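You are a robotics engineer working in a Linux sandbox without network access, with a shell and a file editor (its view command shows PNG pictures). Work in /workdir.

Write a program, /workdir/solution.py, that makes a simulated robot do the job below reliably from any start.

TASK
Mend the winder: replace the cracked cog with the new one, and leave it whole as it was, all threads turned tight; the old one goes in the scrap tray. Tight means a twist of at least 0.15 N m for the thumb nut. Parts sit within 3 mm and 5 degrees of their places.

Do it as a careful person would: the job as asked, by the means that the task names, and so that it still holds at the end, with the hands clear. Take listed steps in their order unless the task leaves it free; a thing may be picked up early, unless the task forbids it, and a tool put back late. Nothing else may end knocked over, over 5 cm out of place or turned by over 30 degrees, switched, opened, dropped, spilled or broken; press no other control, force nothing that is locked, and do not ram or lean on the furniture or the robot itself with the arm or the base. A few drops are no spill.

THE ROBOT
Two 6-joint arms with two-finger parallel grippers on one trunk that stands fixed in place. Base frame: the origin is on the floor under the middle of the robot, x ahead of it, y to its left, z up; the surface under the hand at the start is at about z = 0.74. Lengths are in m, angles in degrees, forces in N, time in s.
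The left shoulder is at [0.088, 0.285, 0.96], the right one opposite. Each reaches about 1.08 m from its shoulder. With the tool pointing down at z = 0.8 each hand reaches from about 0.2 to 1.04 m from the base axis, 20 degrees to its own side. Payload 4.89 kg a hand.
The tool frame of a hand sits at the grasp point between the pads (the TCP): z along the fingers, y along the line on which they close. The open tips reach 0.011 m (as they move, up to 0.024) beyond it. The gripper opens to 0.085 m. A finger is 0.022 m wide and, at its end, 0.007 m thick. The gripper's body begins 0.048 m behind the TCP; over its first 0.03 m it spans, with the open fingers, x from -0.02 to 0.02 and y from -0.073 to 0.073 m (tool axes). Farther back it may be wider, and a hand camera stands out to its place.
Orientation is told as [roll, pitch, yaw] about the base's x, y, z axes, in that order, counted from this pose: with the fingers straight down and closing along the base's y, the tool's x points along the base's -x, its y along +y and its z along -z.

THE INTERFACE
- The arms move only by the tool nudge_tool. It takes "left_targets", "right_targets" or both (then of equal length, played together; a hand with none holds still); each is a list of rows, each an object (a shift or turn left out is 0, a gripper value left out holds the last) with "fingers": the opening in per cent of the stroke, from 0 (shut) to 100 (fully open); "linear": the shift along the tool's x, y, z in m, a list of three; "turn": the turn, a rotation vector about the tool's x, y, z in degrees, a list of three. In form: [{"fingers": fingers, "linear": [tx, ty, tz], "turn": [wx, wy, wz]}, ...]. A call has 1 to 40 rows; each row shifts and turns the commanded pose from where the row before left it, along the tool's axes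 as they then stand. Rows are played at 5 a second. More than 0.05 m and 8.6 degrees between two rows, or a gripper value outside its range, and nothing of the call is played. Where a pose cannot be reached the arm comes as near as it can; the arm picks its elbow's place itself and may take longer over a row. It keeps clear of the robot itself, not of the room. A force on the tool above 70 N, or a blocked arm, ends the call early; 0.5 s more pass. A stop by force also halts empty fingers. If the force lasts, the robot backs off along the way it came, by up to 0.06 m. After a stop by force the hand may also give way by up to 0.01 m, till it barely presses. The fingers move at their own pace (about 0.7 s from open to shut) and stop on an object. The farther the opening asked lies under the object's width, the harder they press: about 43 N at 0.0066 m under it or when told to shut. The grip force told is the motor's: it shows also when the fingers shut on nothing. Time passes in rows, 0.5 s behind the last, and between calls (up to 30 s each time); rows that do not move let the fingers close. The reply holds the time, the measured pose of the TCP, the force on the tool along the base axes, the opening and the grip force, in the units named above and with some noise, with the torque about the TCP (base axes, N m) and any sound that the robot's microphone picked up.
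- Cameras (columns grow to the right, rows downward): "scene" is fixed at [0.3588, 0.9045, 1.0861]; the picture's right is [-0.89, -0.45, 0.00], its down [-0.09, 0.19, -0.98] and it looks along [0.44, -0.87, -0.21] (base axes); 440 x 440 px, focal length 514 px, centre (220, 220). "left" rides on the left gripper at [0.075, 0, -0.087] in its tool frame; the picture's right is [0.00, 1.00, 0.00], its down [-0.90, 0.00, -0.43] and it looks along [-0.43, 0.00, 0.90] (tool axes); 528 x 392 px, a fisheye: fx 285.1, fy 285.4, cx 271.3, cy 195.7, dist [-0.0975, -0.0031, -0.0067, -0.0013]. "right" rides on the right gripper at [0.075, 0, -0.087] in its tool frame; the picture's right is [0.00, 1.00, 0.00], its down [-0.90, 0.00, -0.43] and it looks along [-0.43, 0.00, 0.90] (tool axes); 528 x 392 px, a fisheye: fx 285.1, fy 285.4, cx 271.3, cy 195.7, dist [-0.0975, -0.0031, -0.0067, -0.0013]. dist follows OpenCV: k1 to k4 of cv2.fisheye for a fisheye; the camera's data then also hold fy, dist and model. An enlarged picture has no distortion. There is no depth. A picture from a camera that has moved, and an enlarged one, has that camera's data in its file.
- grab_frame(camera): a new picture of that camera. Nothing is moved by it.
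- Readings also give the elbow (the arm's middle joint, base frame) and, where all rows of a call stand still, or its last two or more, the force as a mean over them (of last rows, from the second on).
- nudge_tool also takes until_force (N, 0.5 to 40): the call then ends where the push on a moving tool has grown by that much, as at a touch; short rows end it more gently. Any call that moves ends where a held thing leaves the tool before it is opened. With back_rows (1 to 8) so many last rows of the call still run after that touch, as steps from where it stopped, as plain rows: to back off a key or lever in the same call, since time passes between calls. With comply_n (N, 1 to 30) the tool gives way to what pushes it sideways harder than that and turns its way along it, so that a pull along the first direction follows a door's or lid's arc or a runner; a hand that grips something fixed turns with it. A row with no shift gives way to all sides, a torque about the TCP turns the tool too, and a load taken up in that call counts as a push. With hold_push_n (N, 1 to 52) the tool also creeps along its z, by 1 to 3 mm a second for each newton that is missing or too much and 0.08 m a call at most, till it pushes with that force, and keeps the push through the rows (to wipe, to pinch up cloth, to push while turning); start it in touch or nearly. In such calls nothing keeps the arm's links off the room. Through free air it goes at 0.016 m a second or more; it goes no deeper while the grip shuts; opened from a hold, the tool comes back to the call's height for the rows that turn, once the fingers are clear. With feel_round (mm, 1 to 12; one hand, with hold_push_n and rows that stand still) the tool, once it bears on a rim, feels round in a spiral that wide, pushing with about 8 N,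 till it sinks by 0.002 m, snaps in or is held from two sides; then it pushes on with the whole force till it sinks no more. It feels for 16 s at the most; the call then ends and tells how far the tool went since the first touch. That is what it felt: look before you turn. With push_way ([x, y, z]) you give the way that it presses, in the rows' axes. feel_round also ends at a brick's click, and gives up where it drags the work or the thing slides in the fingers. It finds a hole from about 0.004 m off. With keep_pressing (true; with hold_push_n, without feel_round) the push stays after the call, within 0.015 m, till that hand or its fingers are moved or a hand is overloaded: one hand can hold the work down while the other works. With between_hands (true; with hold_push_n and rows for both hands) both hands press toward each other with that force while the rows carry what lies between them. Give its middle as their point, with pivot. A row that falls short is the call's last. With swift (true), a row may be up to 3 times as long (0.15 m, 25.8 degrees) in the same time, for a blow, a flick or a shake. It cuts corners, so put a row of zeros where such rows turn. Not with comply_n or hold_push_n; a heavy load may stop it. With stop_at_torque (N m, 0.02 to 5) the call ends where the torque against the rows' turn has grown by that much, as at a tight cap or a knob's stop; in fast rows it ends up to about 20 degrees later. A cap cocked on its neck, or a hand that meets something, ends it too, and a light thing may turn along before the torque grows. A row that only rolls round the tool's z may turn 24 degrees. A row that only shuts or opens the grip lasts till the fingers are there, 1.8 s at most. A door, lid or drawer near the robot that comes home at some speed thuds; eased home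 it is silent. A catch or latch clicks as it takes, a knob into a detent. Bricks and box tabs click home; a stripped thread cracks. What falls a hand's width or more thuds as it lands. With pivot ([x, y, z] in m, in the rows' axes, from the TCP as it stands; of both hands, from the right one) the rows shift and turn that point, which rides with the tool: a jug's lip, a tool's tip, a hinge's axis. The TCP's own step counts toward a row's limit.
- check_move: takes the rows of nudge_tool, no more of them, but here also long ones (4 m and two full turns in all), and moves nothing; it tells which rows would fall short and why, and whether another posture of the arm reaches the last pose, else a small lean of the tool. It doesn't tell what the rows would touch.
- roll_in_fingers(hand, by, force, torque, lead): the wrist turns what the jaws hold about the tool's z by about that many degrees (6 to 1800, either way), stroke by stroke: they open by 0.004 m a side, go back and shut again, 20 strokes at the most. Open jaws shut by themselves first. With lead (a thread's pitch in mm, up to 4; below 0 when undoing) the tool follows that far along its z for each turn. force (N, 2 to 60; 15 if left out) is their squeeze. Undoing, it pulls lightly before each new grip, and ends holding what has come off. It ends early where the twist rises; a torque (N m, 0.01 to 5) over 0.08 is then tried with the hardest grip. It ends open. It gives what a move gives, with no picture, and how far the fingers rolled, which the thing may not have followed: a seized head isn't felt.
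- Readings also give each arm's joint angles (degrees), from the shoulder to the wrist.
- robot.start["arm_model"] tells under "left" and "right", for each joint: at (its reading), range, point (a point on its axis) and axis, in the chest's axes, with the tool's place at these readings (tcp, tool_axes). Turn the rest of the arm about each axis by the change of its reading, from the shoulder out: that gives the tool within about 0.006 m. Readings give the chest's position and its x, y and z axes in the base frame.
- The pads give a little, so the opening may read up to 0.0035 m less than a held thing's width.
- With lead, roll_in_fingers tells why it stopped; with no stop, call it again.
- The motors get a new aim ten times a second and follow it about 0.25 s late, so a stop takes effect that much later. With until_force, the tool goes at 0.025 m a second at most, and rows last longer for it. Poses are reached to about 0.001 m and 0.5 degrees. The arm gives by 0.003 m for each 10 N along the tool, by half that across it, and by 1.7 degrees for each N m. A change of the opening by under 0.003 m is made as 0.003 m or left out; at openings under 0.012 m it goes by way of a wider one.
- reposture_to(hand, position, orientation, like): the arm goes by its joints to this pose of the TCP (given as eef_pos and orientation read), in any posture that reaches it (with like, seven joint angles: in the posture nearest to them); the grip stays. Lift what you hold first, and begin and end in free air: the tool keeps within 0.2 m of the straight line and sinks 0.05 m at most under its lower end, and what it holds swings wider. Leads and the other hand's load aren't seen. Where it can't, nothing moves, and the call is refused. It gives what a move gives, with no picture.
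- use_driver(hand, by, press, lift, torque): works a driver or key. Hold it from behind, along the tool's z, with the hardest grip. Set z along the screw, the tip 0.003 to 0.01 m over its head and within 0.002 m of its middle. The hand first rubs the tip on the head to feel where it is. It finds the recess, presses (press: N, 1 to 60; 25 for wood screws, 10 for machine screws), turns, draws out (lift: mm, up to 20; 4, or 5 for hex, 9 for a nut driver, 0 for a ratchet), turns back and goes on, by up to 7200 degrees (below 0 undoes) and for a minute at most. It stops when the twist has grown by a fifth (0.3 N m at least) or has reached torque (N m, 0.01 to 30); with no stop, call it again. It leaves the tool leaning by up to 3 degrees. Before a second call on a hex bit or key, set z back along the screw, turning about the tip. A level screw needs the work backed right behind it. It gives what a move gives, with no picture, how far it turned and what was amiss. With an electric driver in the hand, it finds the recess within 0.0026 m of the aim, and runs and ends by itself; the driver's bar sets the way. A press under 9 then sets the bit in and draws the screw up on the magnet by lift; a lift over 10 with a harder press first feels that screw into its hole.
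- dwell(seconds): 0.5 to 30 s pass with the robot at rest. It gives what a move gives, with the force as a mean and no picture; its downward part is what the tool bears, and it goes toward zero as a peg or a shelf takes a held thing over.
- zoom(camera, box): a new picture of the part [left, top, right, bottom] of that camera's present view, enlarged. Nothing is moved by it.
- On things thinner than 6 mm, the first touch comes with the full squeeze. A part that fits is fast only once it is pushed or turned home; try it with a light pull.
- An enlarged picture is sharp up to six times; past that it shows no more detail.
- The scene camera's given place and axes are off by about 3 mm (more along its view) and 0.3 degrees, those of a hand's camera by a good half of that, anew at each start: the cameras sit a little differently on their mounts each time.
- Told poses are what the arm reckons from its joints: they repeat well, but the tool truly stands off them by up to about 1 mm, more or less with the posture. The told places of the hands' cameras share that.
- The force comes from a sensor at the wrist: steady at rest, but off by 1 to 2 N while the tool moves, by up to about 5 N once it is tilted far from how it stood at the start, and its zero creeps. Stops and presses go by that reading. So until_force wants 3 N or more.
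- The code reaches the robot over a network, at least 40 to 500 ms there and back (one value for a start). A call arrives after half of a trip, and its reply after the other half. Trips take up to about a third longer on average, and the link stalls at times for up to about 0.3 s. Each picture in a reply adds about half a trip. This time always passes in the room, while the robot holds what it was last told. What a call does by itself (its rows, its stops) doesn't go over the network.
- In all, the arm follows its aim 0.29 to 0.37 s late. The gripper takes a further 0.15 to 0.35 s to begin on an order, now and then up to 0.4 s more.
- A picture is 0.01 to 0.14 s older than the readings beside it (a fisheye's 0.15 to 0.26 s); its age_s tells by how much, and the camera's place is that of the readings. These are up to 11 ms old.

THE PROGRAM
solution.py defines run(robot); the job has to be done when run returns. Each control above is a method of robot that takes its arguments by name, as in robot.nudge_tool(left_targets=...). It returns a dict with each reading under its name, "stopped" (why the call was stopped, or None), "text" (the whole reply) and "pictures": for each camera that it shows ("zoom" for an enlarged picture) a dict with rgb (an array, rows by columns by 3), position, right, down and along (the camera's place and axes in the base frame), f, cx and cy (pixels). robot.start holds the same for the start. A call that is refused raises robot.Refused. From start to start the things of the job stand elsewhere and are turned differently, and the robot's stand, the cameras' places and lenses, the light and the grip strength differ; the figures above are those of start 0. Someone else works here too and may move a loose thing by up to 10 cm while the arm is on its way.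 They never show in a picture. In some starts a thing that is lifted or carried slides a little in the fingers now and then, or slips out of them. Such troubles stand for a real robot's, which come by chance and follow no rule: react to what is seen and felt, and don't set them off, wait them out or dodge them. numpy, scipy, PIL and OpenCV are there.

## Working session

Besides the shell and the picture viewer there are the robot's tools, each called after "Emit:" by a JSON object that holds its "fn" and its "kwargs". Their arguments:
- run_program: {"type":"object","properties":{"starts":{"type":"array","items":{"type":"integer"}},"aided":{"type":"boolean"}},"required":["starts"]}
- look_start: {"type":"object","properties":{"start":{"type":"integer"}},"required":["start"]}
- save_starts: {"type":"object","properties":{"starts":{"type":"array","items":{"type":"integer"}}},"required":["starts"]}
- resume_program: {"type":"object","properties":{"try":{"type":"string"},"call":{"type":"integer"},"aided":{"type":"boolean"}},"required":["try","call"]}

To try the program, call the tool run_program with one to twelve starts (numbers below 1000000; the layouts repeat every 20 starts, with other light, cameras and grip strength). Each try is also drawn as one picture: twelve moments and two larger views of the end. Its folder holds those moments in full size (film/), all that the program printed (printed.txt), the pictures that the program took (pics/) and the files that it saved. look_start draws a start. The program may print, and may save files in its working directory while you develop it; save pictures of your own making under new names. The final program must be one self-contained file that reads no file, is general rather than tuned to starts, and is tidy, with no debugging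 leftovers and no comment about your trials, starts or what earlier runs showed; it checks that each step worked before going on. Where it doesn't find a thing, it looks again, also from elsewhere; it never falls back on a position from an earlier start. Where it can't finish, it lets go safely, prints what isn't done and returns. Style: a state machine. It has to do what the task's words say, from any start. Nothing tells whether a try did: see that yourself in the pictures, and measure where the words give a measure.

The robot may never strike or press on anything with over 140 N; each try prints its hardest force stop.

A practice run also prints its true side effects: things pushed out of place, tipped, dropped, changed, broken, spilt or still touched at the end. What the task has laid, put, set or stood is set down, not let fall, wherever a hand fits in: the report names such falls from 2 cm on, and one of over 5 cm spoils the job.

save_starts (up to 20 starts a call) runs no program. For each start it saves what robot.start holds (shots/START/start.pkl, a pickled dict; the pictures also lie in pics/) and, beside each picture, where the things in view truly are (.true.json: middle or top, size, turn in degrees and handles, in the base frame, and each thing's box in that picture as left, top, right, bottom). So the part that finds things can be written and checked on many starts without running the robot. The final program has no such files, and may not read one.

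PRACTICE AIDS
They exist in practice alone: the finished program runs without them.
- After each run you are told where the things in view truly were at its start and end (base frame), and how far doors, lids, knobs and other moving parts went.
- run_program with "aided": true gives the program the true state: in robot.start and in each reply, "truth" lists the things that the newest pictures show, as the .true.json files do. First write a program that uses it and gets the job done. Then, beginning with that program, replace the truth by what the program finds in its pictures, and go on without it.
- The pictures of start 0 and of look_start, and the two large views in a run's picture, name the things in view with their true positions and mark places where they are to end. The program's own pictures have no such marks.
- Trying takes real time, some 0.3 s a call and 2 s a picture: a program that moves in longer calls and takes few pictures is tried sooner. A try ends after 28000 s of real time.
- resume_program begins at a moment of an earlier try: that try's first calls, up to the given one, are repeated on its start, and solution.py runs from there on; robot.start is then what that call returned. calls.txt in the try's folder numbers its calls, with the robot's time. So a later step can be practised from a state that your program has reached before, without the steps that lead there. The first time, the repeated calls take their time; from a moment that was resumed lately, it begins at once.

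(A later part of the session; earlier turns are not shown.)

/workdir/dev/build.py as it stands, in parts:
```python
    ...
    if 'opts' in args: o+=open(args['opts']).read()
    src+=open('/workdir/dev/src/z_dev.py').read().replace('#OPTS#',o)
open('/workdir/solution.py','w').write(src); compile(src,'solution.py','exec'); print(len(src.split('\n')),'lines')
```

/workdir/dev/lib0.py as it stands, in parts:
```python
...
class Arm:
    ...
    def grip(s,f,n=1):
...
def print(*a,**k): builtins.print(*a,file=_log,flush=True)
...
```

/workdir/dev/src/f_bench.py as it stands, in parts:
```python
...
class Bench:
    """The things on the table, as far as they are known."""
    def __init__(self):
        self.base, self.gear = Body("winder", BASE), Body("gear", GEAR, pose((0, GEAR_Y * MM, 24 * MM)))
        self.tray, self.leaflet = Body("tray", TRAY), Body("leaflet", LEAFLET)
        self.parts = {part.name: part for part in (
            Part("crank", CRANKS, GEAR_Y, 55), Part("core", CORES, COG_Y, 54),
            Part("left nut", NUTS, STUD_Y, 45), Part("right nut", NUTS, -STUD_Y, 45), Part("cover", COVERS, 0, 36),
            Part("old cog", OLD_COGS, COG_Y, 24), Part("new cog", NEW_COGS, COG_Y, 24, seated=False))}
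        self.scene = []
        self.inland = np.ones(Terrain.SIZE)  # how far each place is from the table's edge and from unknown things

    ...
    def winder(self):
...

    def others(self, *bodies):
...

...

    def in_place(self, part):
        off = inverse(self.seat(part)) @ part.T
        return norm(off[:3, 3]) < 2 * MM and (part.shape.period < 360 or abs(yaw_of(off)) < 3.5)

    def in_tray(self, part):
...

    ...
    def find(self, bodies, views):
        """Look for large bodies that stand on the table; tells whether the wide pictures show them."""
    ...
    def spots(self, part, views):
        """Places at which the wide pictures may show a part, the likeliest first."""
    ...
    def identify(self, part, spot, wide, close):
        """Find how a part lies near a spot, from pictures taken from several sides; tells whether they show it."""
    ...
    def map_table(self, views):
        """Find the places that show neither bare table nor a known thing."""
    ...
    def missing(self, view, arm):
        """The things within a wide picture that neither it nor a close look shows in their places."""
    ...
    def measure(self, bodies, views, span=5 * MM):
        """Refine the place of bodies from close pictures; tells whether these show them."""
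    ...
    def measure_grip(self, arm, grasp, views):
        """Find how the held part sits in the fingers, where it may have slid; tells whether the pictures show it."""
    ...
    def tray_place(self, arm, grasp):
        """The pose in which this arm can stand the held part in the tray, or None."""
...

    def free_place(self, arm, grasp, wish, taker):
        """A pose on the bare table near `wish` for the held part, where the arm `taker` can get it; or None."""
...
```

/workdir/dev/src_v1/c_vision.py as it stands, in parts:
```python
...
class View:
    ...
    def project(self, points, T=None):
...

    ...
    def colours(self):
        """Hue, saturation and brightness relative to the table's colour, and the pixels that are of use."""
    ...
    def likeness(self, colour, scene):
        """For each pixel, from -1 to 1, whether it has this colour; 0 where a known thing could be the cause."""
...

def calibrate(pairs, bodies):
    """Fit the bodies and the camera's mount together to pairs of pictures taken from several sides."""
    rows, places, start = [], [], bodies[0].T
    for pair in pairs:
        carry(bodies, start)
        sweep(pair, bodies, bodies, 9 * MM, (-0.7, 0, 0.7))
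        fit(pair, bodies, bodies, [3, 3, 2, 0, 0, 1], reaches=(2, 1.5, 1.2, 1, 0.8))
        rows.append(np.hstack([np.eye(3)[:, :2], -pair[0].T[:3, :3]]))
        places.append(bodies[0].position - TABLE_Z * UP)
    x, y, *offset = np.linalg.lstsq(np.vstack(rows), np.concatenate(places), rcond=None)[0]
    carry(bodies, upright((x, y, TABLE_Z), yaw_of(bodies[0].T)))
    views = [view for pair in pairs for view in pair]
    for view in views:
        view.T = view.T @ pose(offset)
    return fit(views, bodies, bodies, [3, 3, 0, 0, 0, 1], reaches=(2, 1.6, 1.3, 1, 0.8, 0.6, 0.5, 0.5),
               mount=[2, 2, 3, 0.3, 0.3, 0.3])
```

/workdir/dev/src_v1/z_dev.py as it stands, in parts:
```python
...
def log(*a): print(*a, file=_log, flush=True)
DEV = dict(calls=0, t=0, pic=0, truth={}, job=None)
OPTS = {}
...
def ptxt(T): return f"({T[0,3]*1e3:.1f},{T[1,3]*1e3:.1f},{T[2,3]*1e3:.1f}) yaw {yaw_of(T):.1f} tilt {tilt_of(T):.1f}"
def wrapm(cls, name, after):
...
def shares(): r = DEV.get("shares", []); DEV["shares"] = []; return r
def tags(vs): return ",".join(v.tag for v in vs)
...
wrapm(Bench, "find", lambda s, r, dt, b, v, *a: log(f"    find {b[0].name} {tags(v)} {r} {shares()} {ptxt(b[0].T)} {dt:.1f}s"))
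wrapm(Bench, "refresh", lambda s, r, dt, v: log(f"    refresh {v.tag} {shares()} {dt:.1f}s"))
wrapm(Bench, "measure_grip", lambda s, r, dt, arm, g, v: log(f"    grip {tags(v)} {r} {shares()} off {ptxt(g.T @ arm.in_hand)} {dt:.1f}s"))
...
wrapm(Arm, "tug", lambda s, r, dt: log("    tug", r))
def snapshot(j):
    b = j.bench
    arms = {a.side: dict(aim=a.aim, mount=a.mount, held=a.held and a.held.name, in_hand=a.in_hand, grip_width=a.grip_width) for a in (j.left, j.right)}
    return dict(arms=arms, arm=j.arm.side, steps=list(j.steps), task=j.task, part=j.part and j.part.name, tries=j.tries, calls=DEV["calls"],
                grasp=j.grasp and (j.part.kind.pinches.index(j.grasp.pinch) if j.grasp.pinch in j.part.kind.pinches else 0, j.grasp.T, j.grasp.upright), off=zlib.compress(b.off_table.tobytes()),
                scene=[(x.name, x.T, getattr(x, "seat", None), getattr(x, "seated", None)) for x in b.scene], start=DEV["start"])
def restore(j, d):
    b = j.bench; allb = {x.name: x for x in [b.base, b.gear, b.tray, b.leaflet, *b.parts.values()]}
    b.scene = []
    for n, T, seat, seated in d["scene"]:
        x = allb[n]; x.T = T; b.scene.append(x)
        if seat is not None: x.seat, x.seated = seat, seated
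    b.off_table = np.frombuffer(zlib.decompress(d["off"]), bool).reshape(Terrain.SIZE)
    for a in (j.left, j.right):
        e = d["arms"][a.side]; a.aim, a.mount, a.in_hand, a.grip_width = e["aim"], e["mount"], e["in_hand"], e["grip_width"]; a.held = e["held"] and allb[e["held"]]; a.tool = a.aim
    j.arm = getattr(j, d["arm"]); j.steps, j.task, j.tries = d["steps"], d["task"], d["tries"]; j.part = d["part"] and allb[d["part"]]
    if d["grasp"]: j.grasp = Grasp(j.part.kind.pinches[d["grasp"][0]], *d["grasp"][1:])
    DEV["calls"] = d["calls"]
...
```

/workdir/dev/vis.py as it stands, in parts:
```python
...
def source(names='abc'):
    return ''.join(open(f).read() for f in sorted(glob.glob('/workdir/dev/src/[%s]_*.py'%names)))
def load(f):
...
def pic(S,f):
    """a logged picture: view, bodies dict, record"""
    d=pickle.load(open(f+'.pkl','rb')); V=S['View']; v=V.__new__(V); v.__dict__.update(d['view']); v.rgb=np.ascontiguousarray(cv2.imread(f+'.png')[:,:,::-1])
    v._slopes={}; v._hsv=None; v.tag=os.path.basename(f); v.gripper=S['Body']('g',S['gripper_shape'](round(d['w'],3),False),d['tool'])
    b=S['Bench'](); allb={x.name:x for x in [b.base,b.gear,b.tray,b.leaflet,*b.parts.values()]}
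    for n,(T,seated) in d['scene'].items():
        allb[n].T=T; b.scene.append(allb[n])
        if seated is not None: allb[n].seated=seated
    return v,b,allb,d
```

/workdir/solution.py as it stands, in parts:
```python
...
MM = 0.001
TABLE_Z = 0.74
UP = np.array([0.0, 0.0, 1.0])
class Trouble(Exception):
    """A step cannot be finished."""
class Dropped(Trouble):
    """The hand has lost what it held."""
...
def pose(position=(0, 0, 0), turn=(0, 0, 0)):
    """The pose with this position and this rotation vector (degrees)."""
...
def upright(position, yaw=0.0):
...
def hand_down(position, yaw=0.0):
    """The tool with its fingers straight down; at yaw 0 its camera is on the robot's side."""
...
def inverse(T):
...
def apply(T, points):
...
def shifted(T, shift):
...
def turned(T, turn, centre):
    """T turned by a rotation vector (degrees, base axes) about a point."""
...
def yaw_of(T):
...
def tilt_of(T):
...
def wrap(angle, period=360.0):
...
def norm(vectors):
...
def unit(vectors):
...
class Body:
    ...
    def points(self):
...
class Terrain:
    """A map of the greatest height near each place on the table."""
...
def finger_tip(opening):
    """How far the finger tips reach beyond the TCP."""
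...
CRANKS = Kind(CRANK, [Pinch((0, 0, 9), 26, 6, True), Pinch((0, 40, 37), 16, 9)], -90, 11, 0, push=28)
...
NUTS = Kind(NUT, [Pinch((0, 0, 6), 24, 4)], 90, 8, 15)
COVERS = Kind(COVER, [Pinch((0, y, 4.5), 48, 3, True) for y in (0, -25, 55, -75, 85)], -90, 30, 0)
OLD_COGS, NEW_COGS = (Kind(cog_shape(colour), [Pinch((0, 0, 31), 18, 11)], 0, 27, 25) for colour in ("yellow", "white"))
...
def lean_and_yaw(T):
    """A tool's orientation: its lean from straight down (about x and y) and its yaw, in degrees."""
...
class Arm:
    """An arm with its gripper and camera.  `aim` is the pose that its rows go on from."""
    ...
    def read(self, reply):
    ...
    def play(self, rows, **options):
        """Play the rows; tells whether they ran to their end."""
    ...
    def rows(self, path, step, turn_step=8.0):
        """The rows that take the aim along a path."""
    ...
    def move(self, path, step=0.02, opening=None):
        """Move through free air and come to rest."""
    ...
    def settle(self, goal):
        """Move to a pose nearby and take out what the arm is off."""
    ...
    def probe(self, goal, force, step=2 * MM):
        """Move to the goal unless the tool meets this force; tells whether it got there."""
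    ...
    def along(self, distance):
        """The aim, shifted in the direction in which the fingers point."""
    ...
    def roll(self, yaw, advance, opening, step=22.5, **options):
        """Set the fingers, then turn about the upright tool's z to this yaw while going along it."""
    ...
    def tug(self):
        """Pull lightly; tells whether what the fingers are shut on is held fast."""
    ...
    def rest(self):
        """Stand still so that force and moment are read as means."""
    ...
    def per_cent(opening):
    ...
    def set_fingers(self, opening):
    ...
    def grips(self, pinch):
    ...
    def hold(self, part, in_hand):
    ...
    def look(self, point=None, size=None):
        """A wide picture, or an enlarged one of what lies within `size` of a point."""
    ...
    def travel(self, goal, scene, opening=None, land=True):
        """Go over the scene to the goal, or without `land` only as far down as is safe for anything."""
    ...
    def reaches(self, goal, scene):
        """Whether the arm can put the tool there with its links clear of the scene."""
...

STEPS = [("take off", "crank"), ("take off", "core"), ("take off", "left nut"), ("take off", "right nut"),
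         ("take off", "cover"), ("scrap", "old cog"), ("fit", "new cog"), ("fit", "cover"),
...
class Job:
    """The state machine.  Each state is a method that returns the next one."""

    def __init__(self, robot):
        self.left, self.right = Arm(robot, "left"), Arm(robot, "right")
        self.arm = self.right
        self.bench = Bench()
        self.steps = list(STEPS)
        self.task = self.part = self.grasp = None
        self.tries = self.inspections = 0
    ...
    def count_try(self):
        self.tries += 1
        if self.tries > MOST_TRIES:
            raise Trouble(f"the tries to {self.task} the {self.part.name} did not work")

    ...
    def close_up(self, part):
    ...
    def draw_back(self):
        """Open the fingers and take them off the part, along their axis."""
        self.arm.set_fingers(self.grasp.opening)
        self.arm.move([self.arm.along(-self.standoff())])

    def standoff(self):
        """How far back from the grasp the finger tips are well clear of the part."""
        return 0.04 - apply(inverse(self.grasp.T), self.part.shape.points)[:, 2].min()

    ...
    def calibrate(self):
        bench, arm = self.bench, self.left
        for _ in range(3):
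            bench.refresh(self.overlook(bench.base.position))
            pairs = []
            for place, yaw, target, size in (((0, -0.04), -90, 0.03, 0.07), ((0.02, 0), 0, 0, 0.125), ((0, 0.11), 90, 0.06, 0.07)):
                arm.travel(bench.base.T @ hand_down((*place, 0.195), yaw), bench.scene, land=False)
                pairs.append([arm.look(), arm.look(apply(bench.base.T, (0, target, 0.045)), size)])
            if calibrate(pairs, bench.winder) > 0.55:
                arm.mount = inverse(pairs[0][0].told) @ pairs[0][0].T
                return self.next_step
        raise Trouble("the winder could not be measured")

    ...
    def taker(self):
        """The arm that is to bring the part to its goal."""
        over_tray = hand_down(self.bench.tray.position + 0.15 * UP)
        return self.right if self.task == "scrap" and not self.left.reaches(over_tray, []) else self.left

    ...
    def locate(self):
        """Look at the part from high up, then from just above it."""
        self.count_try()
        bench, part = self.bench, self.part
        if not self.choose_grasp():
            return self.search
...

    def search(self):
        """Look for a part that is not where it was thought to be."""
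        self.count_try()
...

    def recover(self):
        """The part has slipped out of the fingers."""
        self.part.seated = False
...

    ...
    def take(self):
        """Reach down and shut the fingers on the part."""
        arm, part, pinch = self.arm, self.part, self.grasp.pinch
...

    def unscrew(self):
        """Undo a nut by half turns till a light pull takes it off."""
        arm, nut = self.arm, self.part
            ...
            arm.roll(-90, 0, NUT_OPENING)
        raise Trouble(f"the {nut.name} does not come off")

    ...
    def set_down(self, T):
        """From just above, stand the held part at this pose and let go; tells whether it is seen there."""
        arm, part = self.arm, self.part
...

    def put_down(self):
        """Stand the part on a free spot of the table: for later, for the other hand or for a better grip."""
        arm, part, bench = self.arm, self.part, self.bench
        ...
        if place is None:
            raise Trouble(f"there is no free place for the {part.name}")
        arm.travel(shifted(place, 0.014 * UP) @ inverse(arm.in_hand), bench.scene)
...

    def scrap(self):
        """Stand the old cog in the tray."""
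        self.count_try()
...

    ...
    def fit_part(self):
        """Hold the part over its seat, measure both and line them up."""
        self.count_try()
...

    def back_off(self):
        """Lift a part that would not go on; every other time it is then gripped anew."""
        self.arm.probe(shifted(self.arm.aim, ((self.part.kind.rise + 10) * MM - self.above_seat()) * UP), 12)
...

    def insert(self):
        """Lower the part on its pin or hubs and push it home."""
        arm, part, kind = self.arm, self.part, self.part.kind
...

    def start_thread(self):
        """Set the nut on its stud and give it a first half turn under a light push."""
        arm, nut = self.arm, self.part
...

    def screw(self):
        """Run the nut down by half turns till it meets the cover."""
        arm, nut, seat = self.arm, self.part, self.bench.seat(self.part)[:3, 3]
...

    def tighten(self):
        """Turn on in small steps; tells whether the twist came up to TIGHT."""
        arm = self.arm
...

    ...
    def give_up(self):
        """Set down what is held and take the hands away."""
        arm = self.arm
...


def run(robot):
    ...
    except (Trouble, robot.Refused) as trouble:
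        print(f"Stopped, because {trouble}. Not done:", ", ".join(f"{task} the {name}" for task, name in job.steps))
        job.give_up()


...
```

```bash
cd /workdir; cat > dev/src/g_job.py <<'E'
# ---------------------------------------------------------------- the job

STEPS = [("take off", "crank"), ("take off", "core"), ("take off", "left nut"), ("take off", "right nut"),
         ("take off", "cover"), ("scrap", "old cog"), ("fit", "new cog"), ("fit", "cover"),
         ("fit", "right nut"), ("fit", "left nut"), ("fit", "core"), ("fit", "crank")]
SCAN = [((0.62, 0.2), 0), ((0.62, -0.05), 0), ((0.76, -0.05), 0), ((0.76, 0.25), 0),
        ((0.55, -0.2), 0), ((0.55, 0.45), 0), ((0.65, -0.1), -60), ((0.7, 0.3), 60)]  # places and yaws to look from
SCAN_Z, MOST_TRIES = 1.05, 30
PITCH, TIGHT = 1 * MM, 0.24  # the nuts' thread, and the twist (N m) that they are given
NUT_PINCH = NUTS.pinches[0]
NUT_OPENING = (NUT_PINCH.width + 12) * MM
CRANK_HUB = 18.5 * MM  # its height


class Job:
    """The state machine.  Each state is a method that returns the next one."""

    def __init__(self, robot):
        self.left, self.right = Arm(robot, "left"), Arm(robot, "right")
        self.arm = self.right
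        self.bench = Bench()
        self.steps = list(STEPS)
        self.task = self.part = self.grasp = None
        self.secured = False  # the step's part has been pushed or turned home
        self.tries = self.inspections = 0

    def run(self):
        state = self.survey
        while state:
            try:
                state = state()
            except Dropped:
                state = self.recover

    # ------------------------------------------------------------ moves that several states make

    def count_try(self):
        self.tries += 1
        if self.tries > MOST_TRIES:
            raise Trouble(f"the tries to {self.task} the {self.part.name} did not work")

    def rise(self, arm):
        arm.move([shifted(arm.aim, max(SCAN_Z - arm.aim[2, 3], 0) * UP)], 0.04)

    def park(self, arm):
        self.rise(arm)
        arm.travel(hand_down((0.42, 0.52 if arm is self.left else -0.52, 1.08)), self.bench.scene, 0.085)

    def use(self, arm):
        if arm is not self.arm:
            self.park(self.arm)
            self.arm = arm

    def overlook(self, place, yaw, z=TABLE_Z + 0.22):
        """Bring the working hand over a place, or as near to that as it gets, and take a wide picture."""
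        arm, place = self.arm, np.array(place[:2])
        for back in np.arange(0, 0.4, 0.03):
            goal = hand_down((*(place + back * unit(arm.chain.points[0, :2] - place)), z), yaw)
            if arm.reaches(goal, self.bench.scene) and arm.reaches(shifted(goal, 0.08 * UP), []):
                break
        arm.travel(goal, self.bench.scene, 0.085, land=False)
        return arm.look()

    def track_down(self, part, views):
        """Look closely, from three sides, at the spots where wide pictures may show a part."""
        for spot in self.bench.spots(part, views)[:4]:
            wide, close = [], []
            for yaw in (-90, 0, 90):
                wide.append(self.overlook(apply(upright(spot, yaw), (-0.04, 0, 0)), yaw))
                close.append(self.arm.look(spot, part.shape.radius + 0.025))
            if self.bench.identify(part, spot, wide, close):
                return True
        return False

    def find_again(self, bodies):
        """Look for a thing round the place where it was, then all over the table; tells whether it is found."""
        self.use(self.left)
        body = bodies[0]
        for places in ([(body.middle, yaw) for yaw in (-90, 0, 90)], SCAN[:4], SCAN[4:]):
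            views = [self.overlook(place, yaw, SCAN_Z - 0.04) for place, yaw in places]
            if self.track_down(body, views) if isinstance(body, Part) else self.bench.find(bodies, views):
                return True
        return False

    def review(self, place, yaw):
        """Look over a place from high up, and follow whatever is no longer where it was."""
        for bodies in self.bench.missing(self.overlook(place, yaw), self.arm):
            if not self.find_again(bodies) and bodies[0] is self.bench.base:
                raise Trouble("the winder was not found")

    def standoff(self):
        """How far back from the grasp the finger tips are well clear of the part."""
        return 0.04 - apply(inverse(self.grasp.T), self.part.shape.points)[:, 2].min()

    def draw_back(self):
        """Open the fingers and take them off the part, along their axis."""
        self.arm.set_fingers(self.grasp.opening)
        self.arm.move([self.arm.along(-self.standoff())])

    # ------------------------------------------------------------ states: finding things

    def survey(self):
        """Find the things of the job and measure the left hand's camera."""
        bench, views, cog = self.bench, [], self.bench.parts["new cog"]
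        self.use(self.left)
        self.rise(self.arm)
        wanted = [bench.winder, [bench.leaflet], [bench.tray]]
        for place, yaw in SCAN:
            views.append(self.overlook(place, yaw, SCAN_Z))
            if len(views) >= 4:
                wanted = [bodies for bodies in wanted if not bench.find(bodies, views[-4:])]
                if not wanted:
                    break
        for bodies in wanted:
            if bodies[0] is not bench.leaflet:
                raise Trouble(f"the {bodies[0].name} was not found")
        self.calibrate()
        cog.T = bench.tray.T
        if not (self.track_down(cog, views[:4]) or self.find_again([cog])):
            raise Trouble("the new cog was not found")
        bench.map_table(views)
        return self.next_step

    def calibrate(self):
        """Find how the camera sits on the hand from pictures of the winder."""
        bench, arm = self.bench, self.arm
        for _ in range(3):
            self.review(bench.base.position, 0)
            pairs = []
            for place, yaw, y, size in ((0, -0.04), -90, 0.03, 0.07), ((0.02, 0), 0, 0, 0.125), ((0, 0.11), 90, 0.06, 0.07):
                arm.travel(bench.base.T @ hand_down((*place, 0.195), yaw), bench.scene, land=False)
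                pairs.append([arm.look(), arm.look(apply(bench.base.T, (0, y, 0.045)), size)])
            if fit_mount(pairs, bench.winder) > 0.55:
                arm.mount = inverse(pairs[0][0].told) @ pairs[0][0].T
                return
        raise Trouble("the winder could not be measured")

    def next_step(self):
        if not self.steps:
            return self.inspect
        self.task, name = self.steps[0]
        self.part, self.tries, self.secured = self.bench.parts[name], 0, False
        return self.locate

    def step_done(self):
        self.steps.pop(0)
        return self.next_step

    def judge(self):
        """Go on to the next step if the part, as just seen, is where it has to end."""
        if self.task == "scrap":
            return self.step_done if self.bench.in_tray(self.part) else self.locate
        return self.step_done if self.secured and self.bench.in_place(self.part) else self.locate

    def taker(self):
        """The arm that is to bring the part to its goal."""
        over_tray = hand_down(self.bench.tray.position + 0.15 * UP)
        return self.right if self.task == "scrap" and not self.left.reaches(over_tray, []) else self.left

    def choose_grasp(self):
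        """Choose the arm and its grasp; tells whether there is one."""
        bench, part = self.bench, self.part
        arms = [self.left] if part.seated else sorted((self.left, self.right), key=lambda arm: arm is not self.taker())
        for upright_only, arm in product((True, False), arms):
            self.grasp = bench.grasp(arm, part, upright_only)
            if self.grasp:
                self.use(arm)
                return True
        return False

    def locate(self):
        """Look at the part from high up, then from just above it."""
        self.count_try()
        bench, part = self.bench, self.part
        if self.choose_grasp():
            self.review(part.middle, lean_and_yaw(part.T @ self.grasp.T)[2])
        if not self.choose_grasp():
            return self.search
        arm, grasp, believed = self.arm, self.grasp, part.T
        arm.travel(believed @ grasp.T @ pose(-self.standoff() * UP), bench.scene, grasp.opening)
        views = [arm.close_up(part)]
        if part.seated and not bench.measure(bench.winder, [arm.look()] + views):
            return self.search
        if not bench.measure([part], views, (2 if part.seated else 6) * MM):
            return self.search
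        if part.seated and part.untouched:
            bench.note_seat(part)
        if not grasp.pinch.along_x and tilt_of(part.T) < 20:
            shift = apply(part.T, grasp.point) - apply(believed, grasp.point)
            grasp.T = inverse(part.T) @ shifted(believed @ grasp.T, shift)
        return self.take

    def search(self):
        """Look for a part that is not where it was thought to be."""
        self.count_try()
        self.use(self.left)
        if self.part.seated:
            self.review(self.bench.base.position, 0)
        if not self.find_again([self.part]):
            raise Trouble(f"the {self.part.name} was not found")
        return self.judge

    def recover(self):
        """The part has slipped out of the fingers."""
        self.part.seated = False
        self.draw_back()
        return self.search

    # ------------------------------------------------------------ states: taking a part

    def take(self):
        """Reach down and shut the fingers on the part."""
        arm, part = self.arm, self.part
        tool = part.T @ self.grasp.T
        arm.settle(tool @ pose(-(self.standoff() - 8 * MM) * UP))
        if not arm.probe(tool, 6, 5 * MM) and norm(arm.tool[:3, 3] - tool[:3, 3]) > 2 * MM:
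            self.draw_back()
            return self.search
        arm.settle(tool)
        arm.set_fingers(0)
        part.untouched = self.secured = False
        if not arm.grips(self.grasp.pinch):
            self.draw_back()
            return self.search
        return self.unscrew if part.seated and part.kind is NUTS else self.lift

    def unscrew(self):
        """Undo a nut by half turns till a light pull takes it off."""
        arm, nut = self.arm, self.part
        for _ in range(20):
            arm.roll(90, -PITCH * (90 - yaw_of(arm.aim)) / 360, 0)
            if not arm.grips(NUT_PINCH):
                return self.recover
            nut.T = arm.tool @ inverse(self.grasp.T)
            if self.above_seat() > 5.2 * MM and not arm.tug():
                nut.T = arm.tool @ inverse(self.grasp.T)
                return self.lift
            arm.roll(-90, 0, NUT_OPENING)
        raise Trouble(f"the {nut.name} does not come off")

    def lift(self):
        """Draw the part off whatever it sits on."""
        arm, part, point = self.arm, self.part, self.grasp.point
        in_hand = inverse(self.grasp.T)
        off = apply(inverse(arm.tool) @ part.T, point) - apply(in_hand, point)
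        arm.hold(part, shifted(in_hand, off * [1, 0, 1]))
        height = part.kind.rise * MM - self.above_seat() + 8 * MM if part.seated else 12 * MM
        part.seated = False
        if not arm.probe(shifted(arm.aim, height * UP), 18 if part.kind is CRANKS else 8, 3 * MM):
            self.draw_back()
            return self.search
        return self.deliver

    def deliver(self):
        """Decide where the held part goes."""
        if self.task == "fit" and self.arm is self.left and self.grasp.upright:
            return self.fit_part
        if self.task == "scrap" and self.bench.tray_place(self.arm, self.grasp) is not None:
            return self.scrap
        return self.put_down

    # ------------------------------------------------------------ states: setting a part down

    def set_down(self, T):
        """From just above, stand the held part at this pose and let go; tells whether it is seen there."""
        arm, part = self.arm, self.part
        self.bench.measure_grip(arm, self.grasp, [arm.close_up(part)])
        tool = T @ inverse(arm.in_hand)
        arm.move([shifted(tool, 12 * MM * UP)])
        arm.probe(shifted(tool, -8 * MM * UP), 3.5)
        part.T = shifted(T, (part.position - T[:3, 3]) * [1, 1, 0])
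        self.draw_back()
        return self.bench.measure([part], [arm.close_up(part)])

    def put_down(self):
        """Stand the part on a free spot of the table: for later, for the other hand or for a better grip."""
        arm, part, bench = self.arm, self.part, self.bench
        wish = part.position
        if self.task == "take off":
            wish = apply(bench.base.T, (0, 0.29, 0) if part.kind is COVERS else (-0.125, part.seat[1, 3], 0))
        place = bench.free_place(arm, self.grasp, wish, self.taker())
        if place is None:
            raise Trouble(f"there is no free place for the {part.name}")
        arm.travel(shifted(place, 0.014 * UP) @ inverse(arm.in_hand), bench.scene)
        if not self.set_down(place):
            return self.search
        return self.step_done if self.task == "take off" else self.locate

    def scrap(self):
        """Stand the old cog in the tray."""
        self.count_try()
        arm, bench = self.arm, self.bench
        place = bench.tray_place(arm, self.grasp)
        arm.travel(shifted(place, 0.034 * UP) @ inverse(arm.in_hand), bench.scene)
        view = arm.look()
        if not bench.measure([bench.tray], [view], 0.012):
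            return self.deliver if bench.find([bench.tray], [view]) else self.put_down
        place = shifted(place, (bench.tray.T - place)[:3, 3] * [1, 1, 0])
        return self.judge if self.set_down(place) else self.search

    # ------------------------------------------------------------ states: fitting a part

    def seated_tool(self, above=0.0):
        """The tool pose with which the held part is so far above its seat."""
        part, period, seat = self.part, self.part.shape.period, self.bench.seat(self.part)
        tool = seat @ inverse(self.arm.in_hand)
        turn = part.kind.yaw - lean_and_yaw(tool)[2]
        return shifted(turned(tool, (turn - (wrap(turn, period) if period else 0)) * UP, seat[:3, 3]), above * UP)

    def above_seat(self):
        """How far the part is above its seat."""
        return (self.part.T - self.bench.seat(self.part))[2, 3]

    def fit_part(self):
        """Hold the part over its seat, measure both and line them up."""
        self.count_try()
        arm, part, bench, kind = self.arm, self.part, self.bench, self.part.kind
        arm.travel(self.seated_tool((kind.rise + 14) * MM) @ pose((-kind.peek * MM, 0, 0)), bench.scene)
        target = bench.seat(part)[:3, 3] + kind.rise * MM * UP
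        views = [arm.look(), arm.look((target + part.position) / 2, min(part.shape.radius + 0.022, 0.09))]
        if not bench.measure(bench.winder, views):
            return self.fit_part if bench.find(bench.winder, views[:1]) else self.put_down
        if not bench.measure_grip(arm, self.grasp, views[1:]) or tilt_of(self.seated_tool()) < 165:
            return self.put_down
        arm.move([self.seated_tool((kind.rise + 9) * MM)])
        arm.settle(self.seated_tool((kind.rise + 3) * MM))
        return self.start_thread if kind is NUTS else self.insert

    def back_off(self):
        """Lift a part that would not go on; every other time it is then gripped anew."""
        self.arm.probe(shifted(self.arm.aim, ((self.part.kind.rise + 10) * MM - self.above_seat()) * UP), 12)
        return self.fit_part if self.tries % 2 == 0 else self.put_down

    def insert(self):
        """Lower the part on its pin or hubs and push it home."""
        arm, part, kind = self.arm, self.part, self.part.kind
        arm.probe(self.seated_tool(-MM), 5)
        if self.above_seat() > 3.5 * MM:
            arm.play([{}] * 3, hold_push_n=12, feel_round=4)
            arm.aim = arm.tool
        for twist in (4, -8, 12, -16) if kind is NEW_COGS else ():
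            if 3.5 * MM < self.above_seat() < 13 * MM:
                arm.move([turned(shifted(arm.aim, MM * UP), twist * UP, part.position)])
                arm.probe(arm.along(self.above_seat() + MM), 5)
        if self.above_seat() > 3.5 * MM:
            return self.back_off
        arm.probe(arm.along(0.01), 8, MM)
        self.draw_back()
        self.secured = True
        return self.snap_home if kind is CRANKS else self.check_seat

    def snap_home(self):
        """Press on the crank's hub with the shut fingers till it snaps in."""
        arm, start = self.arm, self.arm.aim
        above = self.bench.seat(self.part)[:3, 3] + (CRANK_HUB + finger_tip(0) + 8 * MM) * UP
        arm.set_fingers(0)
        arm.settle(hand_down(above, lean_and_yaw(start)[2]))
        arm.probe(arm.along(0.03), 30)
        self.secured = "snap" in arm.text
        arm.move([start])
        arm.set_fingers(self.grasp.opening)
        return self.check_seat

    def start_thread(self):
        """Set the nut on its stud and give it a first half turn under a light push."""
        arm = self.arm
        arm.probe(self.seated_tool(3 * MM), 3.5, MM)
        centre = apply(arm.tool, arm.in_hand[:3, 3] * [1, 0, 1])
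        path = [shifted(turned(arm.aim, -7.5 * k * UP, centre), -min(k / 3, 1 + k / 20) * MM * UP) for k in range(1, 25)]
        arm.play(arm.rows(path, 0.01), stop_at_torque=0.2)
        return self.screw if arm.tug() else self.back_off

    def screw(self):
        """Run the nut down by half turns till it meets the cover."""
        arm, nut, seat = self.arm, self.part, self.bench.seat(self.part)
        height = np.clip(self.above_seat(), 5.5 * MM, 7 * MM)
        arm.set_fingers(NUT_OPENING)
        arm.settle(hand_down(seat[:3, 3] + (height + self.grasp.T[2, 3]) * UP, -90))
        nut.seated = True
        for _ in range(18):
            arm.roll(90, 0, NUT_OPENING)
            sink = np.clip(height, 0, PITCH / 2)
            free = arm.roll(-90, sink, 0, 22.5 if height > 1.7 * MM else 6, stop_at_torque=0.15)
            if not arm.grips(NUT_PINCH):
                return self.recover
            height -= sink
            nut.T = shifted(seat, height * UP)
            if not free and self.tighten():
                if height > 2.5 * MM:
                    return self.unscrew
                self.draw_back()
                self.secured = True
                return self.check_seat
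        self.draw_back()
        return self.search

    def tighten(self):
        """Turn on in small steps; tells whether the twist came up to TIGHT."""
        arm, idle, twists = self.arm, [], []
        arm.roll(30, 0, NUT_OPENING)
        for _ in range(3):
            arm.rest()
            idle.append(arm.moment[2])
        arm.set_fingers(0)
        for _ in range(35):
            arm.play(arm.rows([turned(arm.aim, -2 * UP, arm.aim[:3, 3])], 0.01) + [{}] * 4)
            twists.append(arm.moment[2] - np.mean(idle))
            if sum(twists[-3:]) > 3 * TIGHT:
                return True
        return False

    def seen_in_place(self, part):
        """Whether a close look shows the part on its seat."""
        bench, views = self.bench, [self.arm.look(), self.arm.close_up(part)]
        part.seated = False
        if bench.measure(bench.winder, views):
            part.T = bench.seat(part)
            part.seated = bench.measure([part], views[1:], 3 * MM) and bench.in_place(part)
        return part.seated

    def check_seat(self):
        return self.judge if self.seen_in_place(self.part) else self.search

    # ------------------------------------------------------------ states: the end

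    def inspect(self):
        """Look the finished work over, and take up again what is not as it should be."""
        bench, cog = self.bench, self.bench.parts["old cog"]
        self.use(self.left)
        self.review(bench.tray.position, 0)
        if not bench.in_tray(cog):
            self.steps.append(("scrap", cog.name))
        for part in bench.parts["core"], bench.parts["crank"]:
            self.review(part.middle, part.kind.yaw)
            if not (self.seen_in_place(part) or self.find_again([part]) and bench.in_place(part)):
                self.steps.append(("fit", part.name))
        self.inspections += 1
        if self.steps and self.inspections > 2:
            raise Trouble("things do not stay in their places")
        return self.next_step if self.steps else self.finish

    def finish(self):
        self.park(self.arm)
        return None

    def give_up(self):
        """Set down what is held and take the hands away."""
        arm = self.arm
        with suppress(Trouble, arm.robot.Refused):
            if arm.held:
                arm.probe(shifted(arm.aim, -0.15 * UP), 4, 4 * MM)
        with suppress(Trouble, arm.robot.Refused):
            arm.set_fingers(arm.opening + 0.012)
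            self.park(arm)


def run(robot):
    job = Job(robot)
    try:
        job.run()
    except (Trouble, robot.Refused) as trouble:
        undone = ", ".join(f"{task} the {name}" for task, name in job.steps) or "the last look at the work"
        print(f"Stopped, because {trouble}. Not done: {undone}.")
        job.give_up()
E
python3 - <<'E'
def edit(p,*pairs):
    s=open(p).read()
    for a,b in pairs:
        assert s.count(a)==1,(p,a,s.count(a))
        s=s.replace(a,b)
    open(p,'w').write(s)
import os; os.chdir('/workdir')
open('dev/ed.py','w').write('''def edit(p,*pairs):
    p='/workdir/dev/src/'+p
    s=open(p).read()
    for a,b in pairs:
        assert s.count(a)==1,(p,a,s.count(a))
        s=s.replace(a,b)
    open(p,'w').write(s)
''')
edit('dev/src/c_vision.py',('def calibrate(pairs','def fit_mount(pairs'))
edit('dev/src/f_bench.py',('''    def in_place(self, part):''','''    def note_seat(self, part):
        """Keep the turn at which the crank and the cog's teeth sit, to put them back as they were."""
        if part.kind in (CRANKS, OLD_COGS):
            twin = self.parts["new cog"] if part.kind is OLD_COGS else part
            twin.seat = part.seat = part.seat @ pose(turn=yaw_of(inverse(self.seat(part)) @ part.T) * UP)

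    def in_place(self, part):'''))
edit('dev/src/z_dev.py',('''wrapm(Bench, "refresh", lambda s, r, dt, v: log(f"    refresh {v.tag} {shares()} {dt:.1f}s"))''',
'''wrapm(Bench, "missing", lambda s, r, dt, v, a: log(f"    missing {v.tag} {[b[0].name for b in r]} {shares()} {dt:.1f}s"))
TN = {"crank": "crank", "core": "yarn core", "left nut": "thumb nut", "right nut": "thumb nut", "cover": "gear cover", "old cog": "cracked cog", "new cog": "cog"}
def truth_of(p):
    c = [t for t in DEV["truth"] if t["name"] == TN[p.name]]
    return c and (lambda t: f"TRUE {np.array(t['centre'])*1e3} yaw {t['yaw']} tilt {t['tilt']} z {t['foot_top_z']}")(min(c, key=lambda t: norm(np.array(t["centre"]) - p.middle)))
wrapm(Bench, "spots", lambda s, r, dt, p, v: log(f"    spots {p.name} {tags(v)} {[(x*1e3).round().tolist() for x in r]} {truth_of(p)} {dt:.1f}s"))
wrapm(Bench, "identify", lambda s, r, dt, p, spot, w, c: log(f"    identify {p.name} {tags(w)} spot {spot*1e3} {r} {sorted(shares())[::-1][:4]} {ptxt(p.T)} mid {(p.points.min(0)+p.points.max(0))*500} seated {p.seated} {truth_of(p)} {dt:.1f}s"))'''),
('tries=j.tries,','tries=j.tries, secured=j.secured,'),
('j.part.kind.pinches else 0, j.grasp.T, j.grasp.upright), off=zlib.compress(b.off_table.tobytes())','j.part.kind.pinches else 0, j.grasp.T, j.grasp.upright, j.grasp.play), off=zlib.compress(np.minimum(b.inland/.003,60).astype(np.uint8).tobytes()), untouched={n: p.untouched for n, p in b.parts.items()}'),
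('b.off_table = np.frombuffer(zlib.decompress(d["off"]), bool).reshape(Terrain.SIZE)','''b.inland = np.frombuffer(zlib.decompress(d["off"]), np.uint8).reshape(Terrain.SIZE) * .003; j.secured = d["secured"]
    for n, u in d["untouched"].items(): b.parts[n].untouched = u'''),
('''def snapshot(j):''','''_play0 = Arm.play
def _play_drop(s, rows, **o):
    """simulated slips: open the fingers part way through a carry"""
    import random
    rnd = DEV.setdefault("rnd", random.Random(int(abs(DEV["start"]["left_eef_pos"][0]) * 1e4) + OPTS.get("seed", 0)))
    p = OPTS.get("drop", 0) * (DEV.get("dropped", {}).get((DEV["job"].task, s.held and s.held.name), 0) < 1)
    if s.held and not o and len(rows) > 4 and DEV.get("state") in ("put_down", "fit_part", "scrap") and rnd.random() < p:
        DEV.setdefault("dropped", {})[DEV["job"].task, s.held.name] = 1
        k = rnd.randrange(min(len(rows), 38) - 1); rows = [dict(r) for r in rows[:k + 3]]; rows[k]["fingers"] = s.per_cent(s.opening + 0.008)
        held = s.held; _play0(s, rows); s.aim = s.tool
        log(f"   INJECT row {k}"); raise Dropped("injected")
    return _play0(s, rows, **o)
Arm.play = _play_drop
def snapshot(j):'''))
edit('dev/vis.py',("allb[n].T=T; b.scene","n={'base':'winder'}.get(n,n); allb[n].T=T; b.scene"))
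E
echo 'OPTS["drop"]=0.4' > /tmp/o_drop.py; python3 dev/build.py opts=/tmp/o_drop.py; python3 -m pyflakes solution.py 2>/dev/null | head
cat > /tmp/g7.py <<'E'
import sys,time; sys.path.insert(0,'/workdir/dev')
from vis import *
S={}; exec(source('abcdefg'),S); np.set_printoptions(precision=3,suppress=True)
vs=[pic(S,'/workdir/runs/019_start1/p%03d'%i) for i in (45,46)]
v,b,allb,d=vs[-1]; views=[x[0] for x in vs]
for n in ('new cog','core','crank','right nut','cover'):
    t=time.time(); sp=b.spots(allb[n],views); print(n,allb[n].middle,sp,time.time()-t)
    t=time.time()
    if sp: print(b.identify(allb[n],sp[0],views,views),allb[n].T[:3,3],S['tilt_of'](allb[n].T),time.time()-t)
E
python3 /tmp/g7.py
```

```text
1830 lines
new cog [ 0.54  -0.012  0.761] [array([0.625, 0.16 , 0.771]), array([0.655, 0.15 , 0.784]), array([0.611, 0.159, 0.787]), array([0.619, 0.201, 0.761]), array([0.625, 0.22 , 0.761]), array([0.671, 0.168, 0.761])] 3.551085948944092
False [ 0.54  -0.012  0.74 ] 0.0 5.839163303375244
core [0.513 0.1   0.787] [array([0.515, 0.102, 0.783]), array([0.515, 0.113, 0.751]), array([0.512, 0.092, 0.804])] 1.576890468597412
True [0.513 0.101 0.74 ] 0.0 3.177121639251709
crank [0.529 0.207 0.764] [array([0.391, 0.071, 0.8  ]), array([0.378, 0.076, 0.773]), array([0.406, 0.071, 0.784]), array([ 0.405, -0.023,  0.764]), array([0.354, 0.057, 0.764])] 2.8187315464019775
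False [0.529 0.19  0.74 ] 0.0 4.529998540878296
right nut [0.47  0.026 0.745] [] 1.8683834075927734
cover [0.647 0.446 0.744] [array([ 0.447, -0.044,  0.801]), array([0.465, 0.018, 0.791]), array([ 0.459, -0.041,  0.761]), array([0.635, 0.218, 0.78 ]), array([ 0.451, -0.092,  0.724]), array([0.455, 0.002, 0.744]), array([ 0.455, -0.028,  0.744])] 4.292739391326904
True [ 0.449 -0.039  0.79 ] 78.44278258563098 3.5132808685302734
```

```bash
cd /workdir; cat > /tmp/g8.py <<'E'
import sys,time; sys.path.insert(0,'/workdir/dev')
from vis import *
S={}; exec(source('abcdefg'),S); np.set_printoptions(precision=2,suppress=True)
rows=[]
for i in (45,46):
    v,b,allb,d=pic(S,'/workdir/runs/019_start1/p%03d'%i)
    ims=[v.rgb[:,:,::-1]]
    for n,c in (('new cog','white'),('right nut','yellow')):
        L=v.likeness(c,b.others(allb[n])); ims.append(cv2.cvtColor(((L+1)*127).astype(np.uint8),cv2.COLOR_GRAY2BGR))
    rows.append(np.hstack(ims))
    h,s,val,_=v.colours()
    for n in ('right nut','left nut','old cog'):
        u,w=v.project(allb[n].middle+[0.007,0,0.004]).astype(int); print(n,h[w,u],s[w,u],val[w,u])
cv2.imwrite('/tmp/m.png',np.vstack(rows))
E
python3 /tmp/g8.py
```

```text
right nut 37.038754 0.13811271 1.2711632
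left nut 49.408962 0.26461613 0.23367195
old cog 43.540203 0.51658165 0.96985435
right nut 39.519123 0.3312849 1.2013552
left nut 46.919678 0.61836857 0.9978061
old cog 43.124207 0.70866746 1.0976211
```

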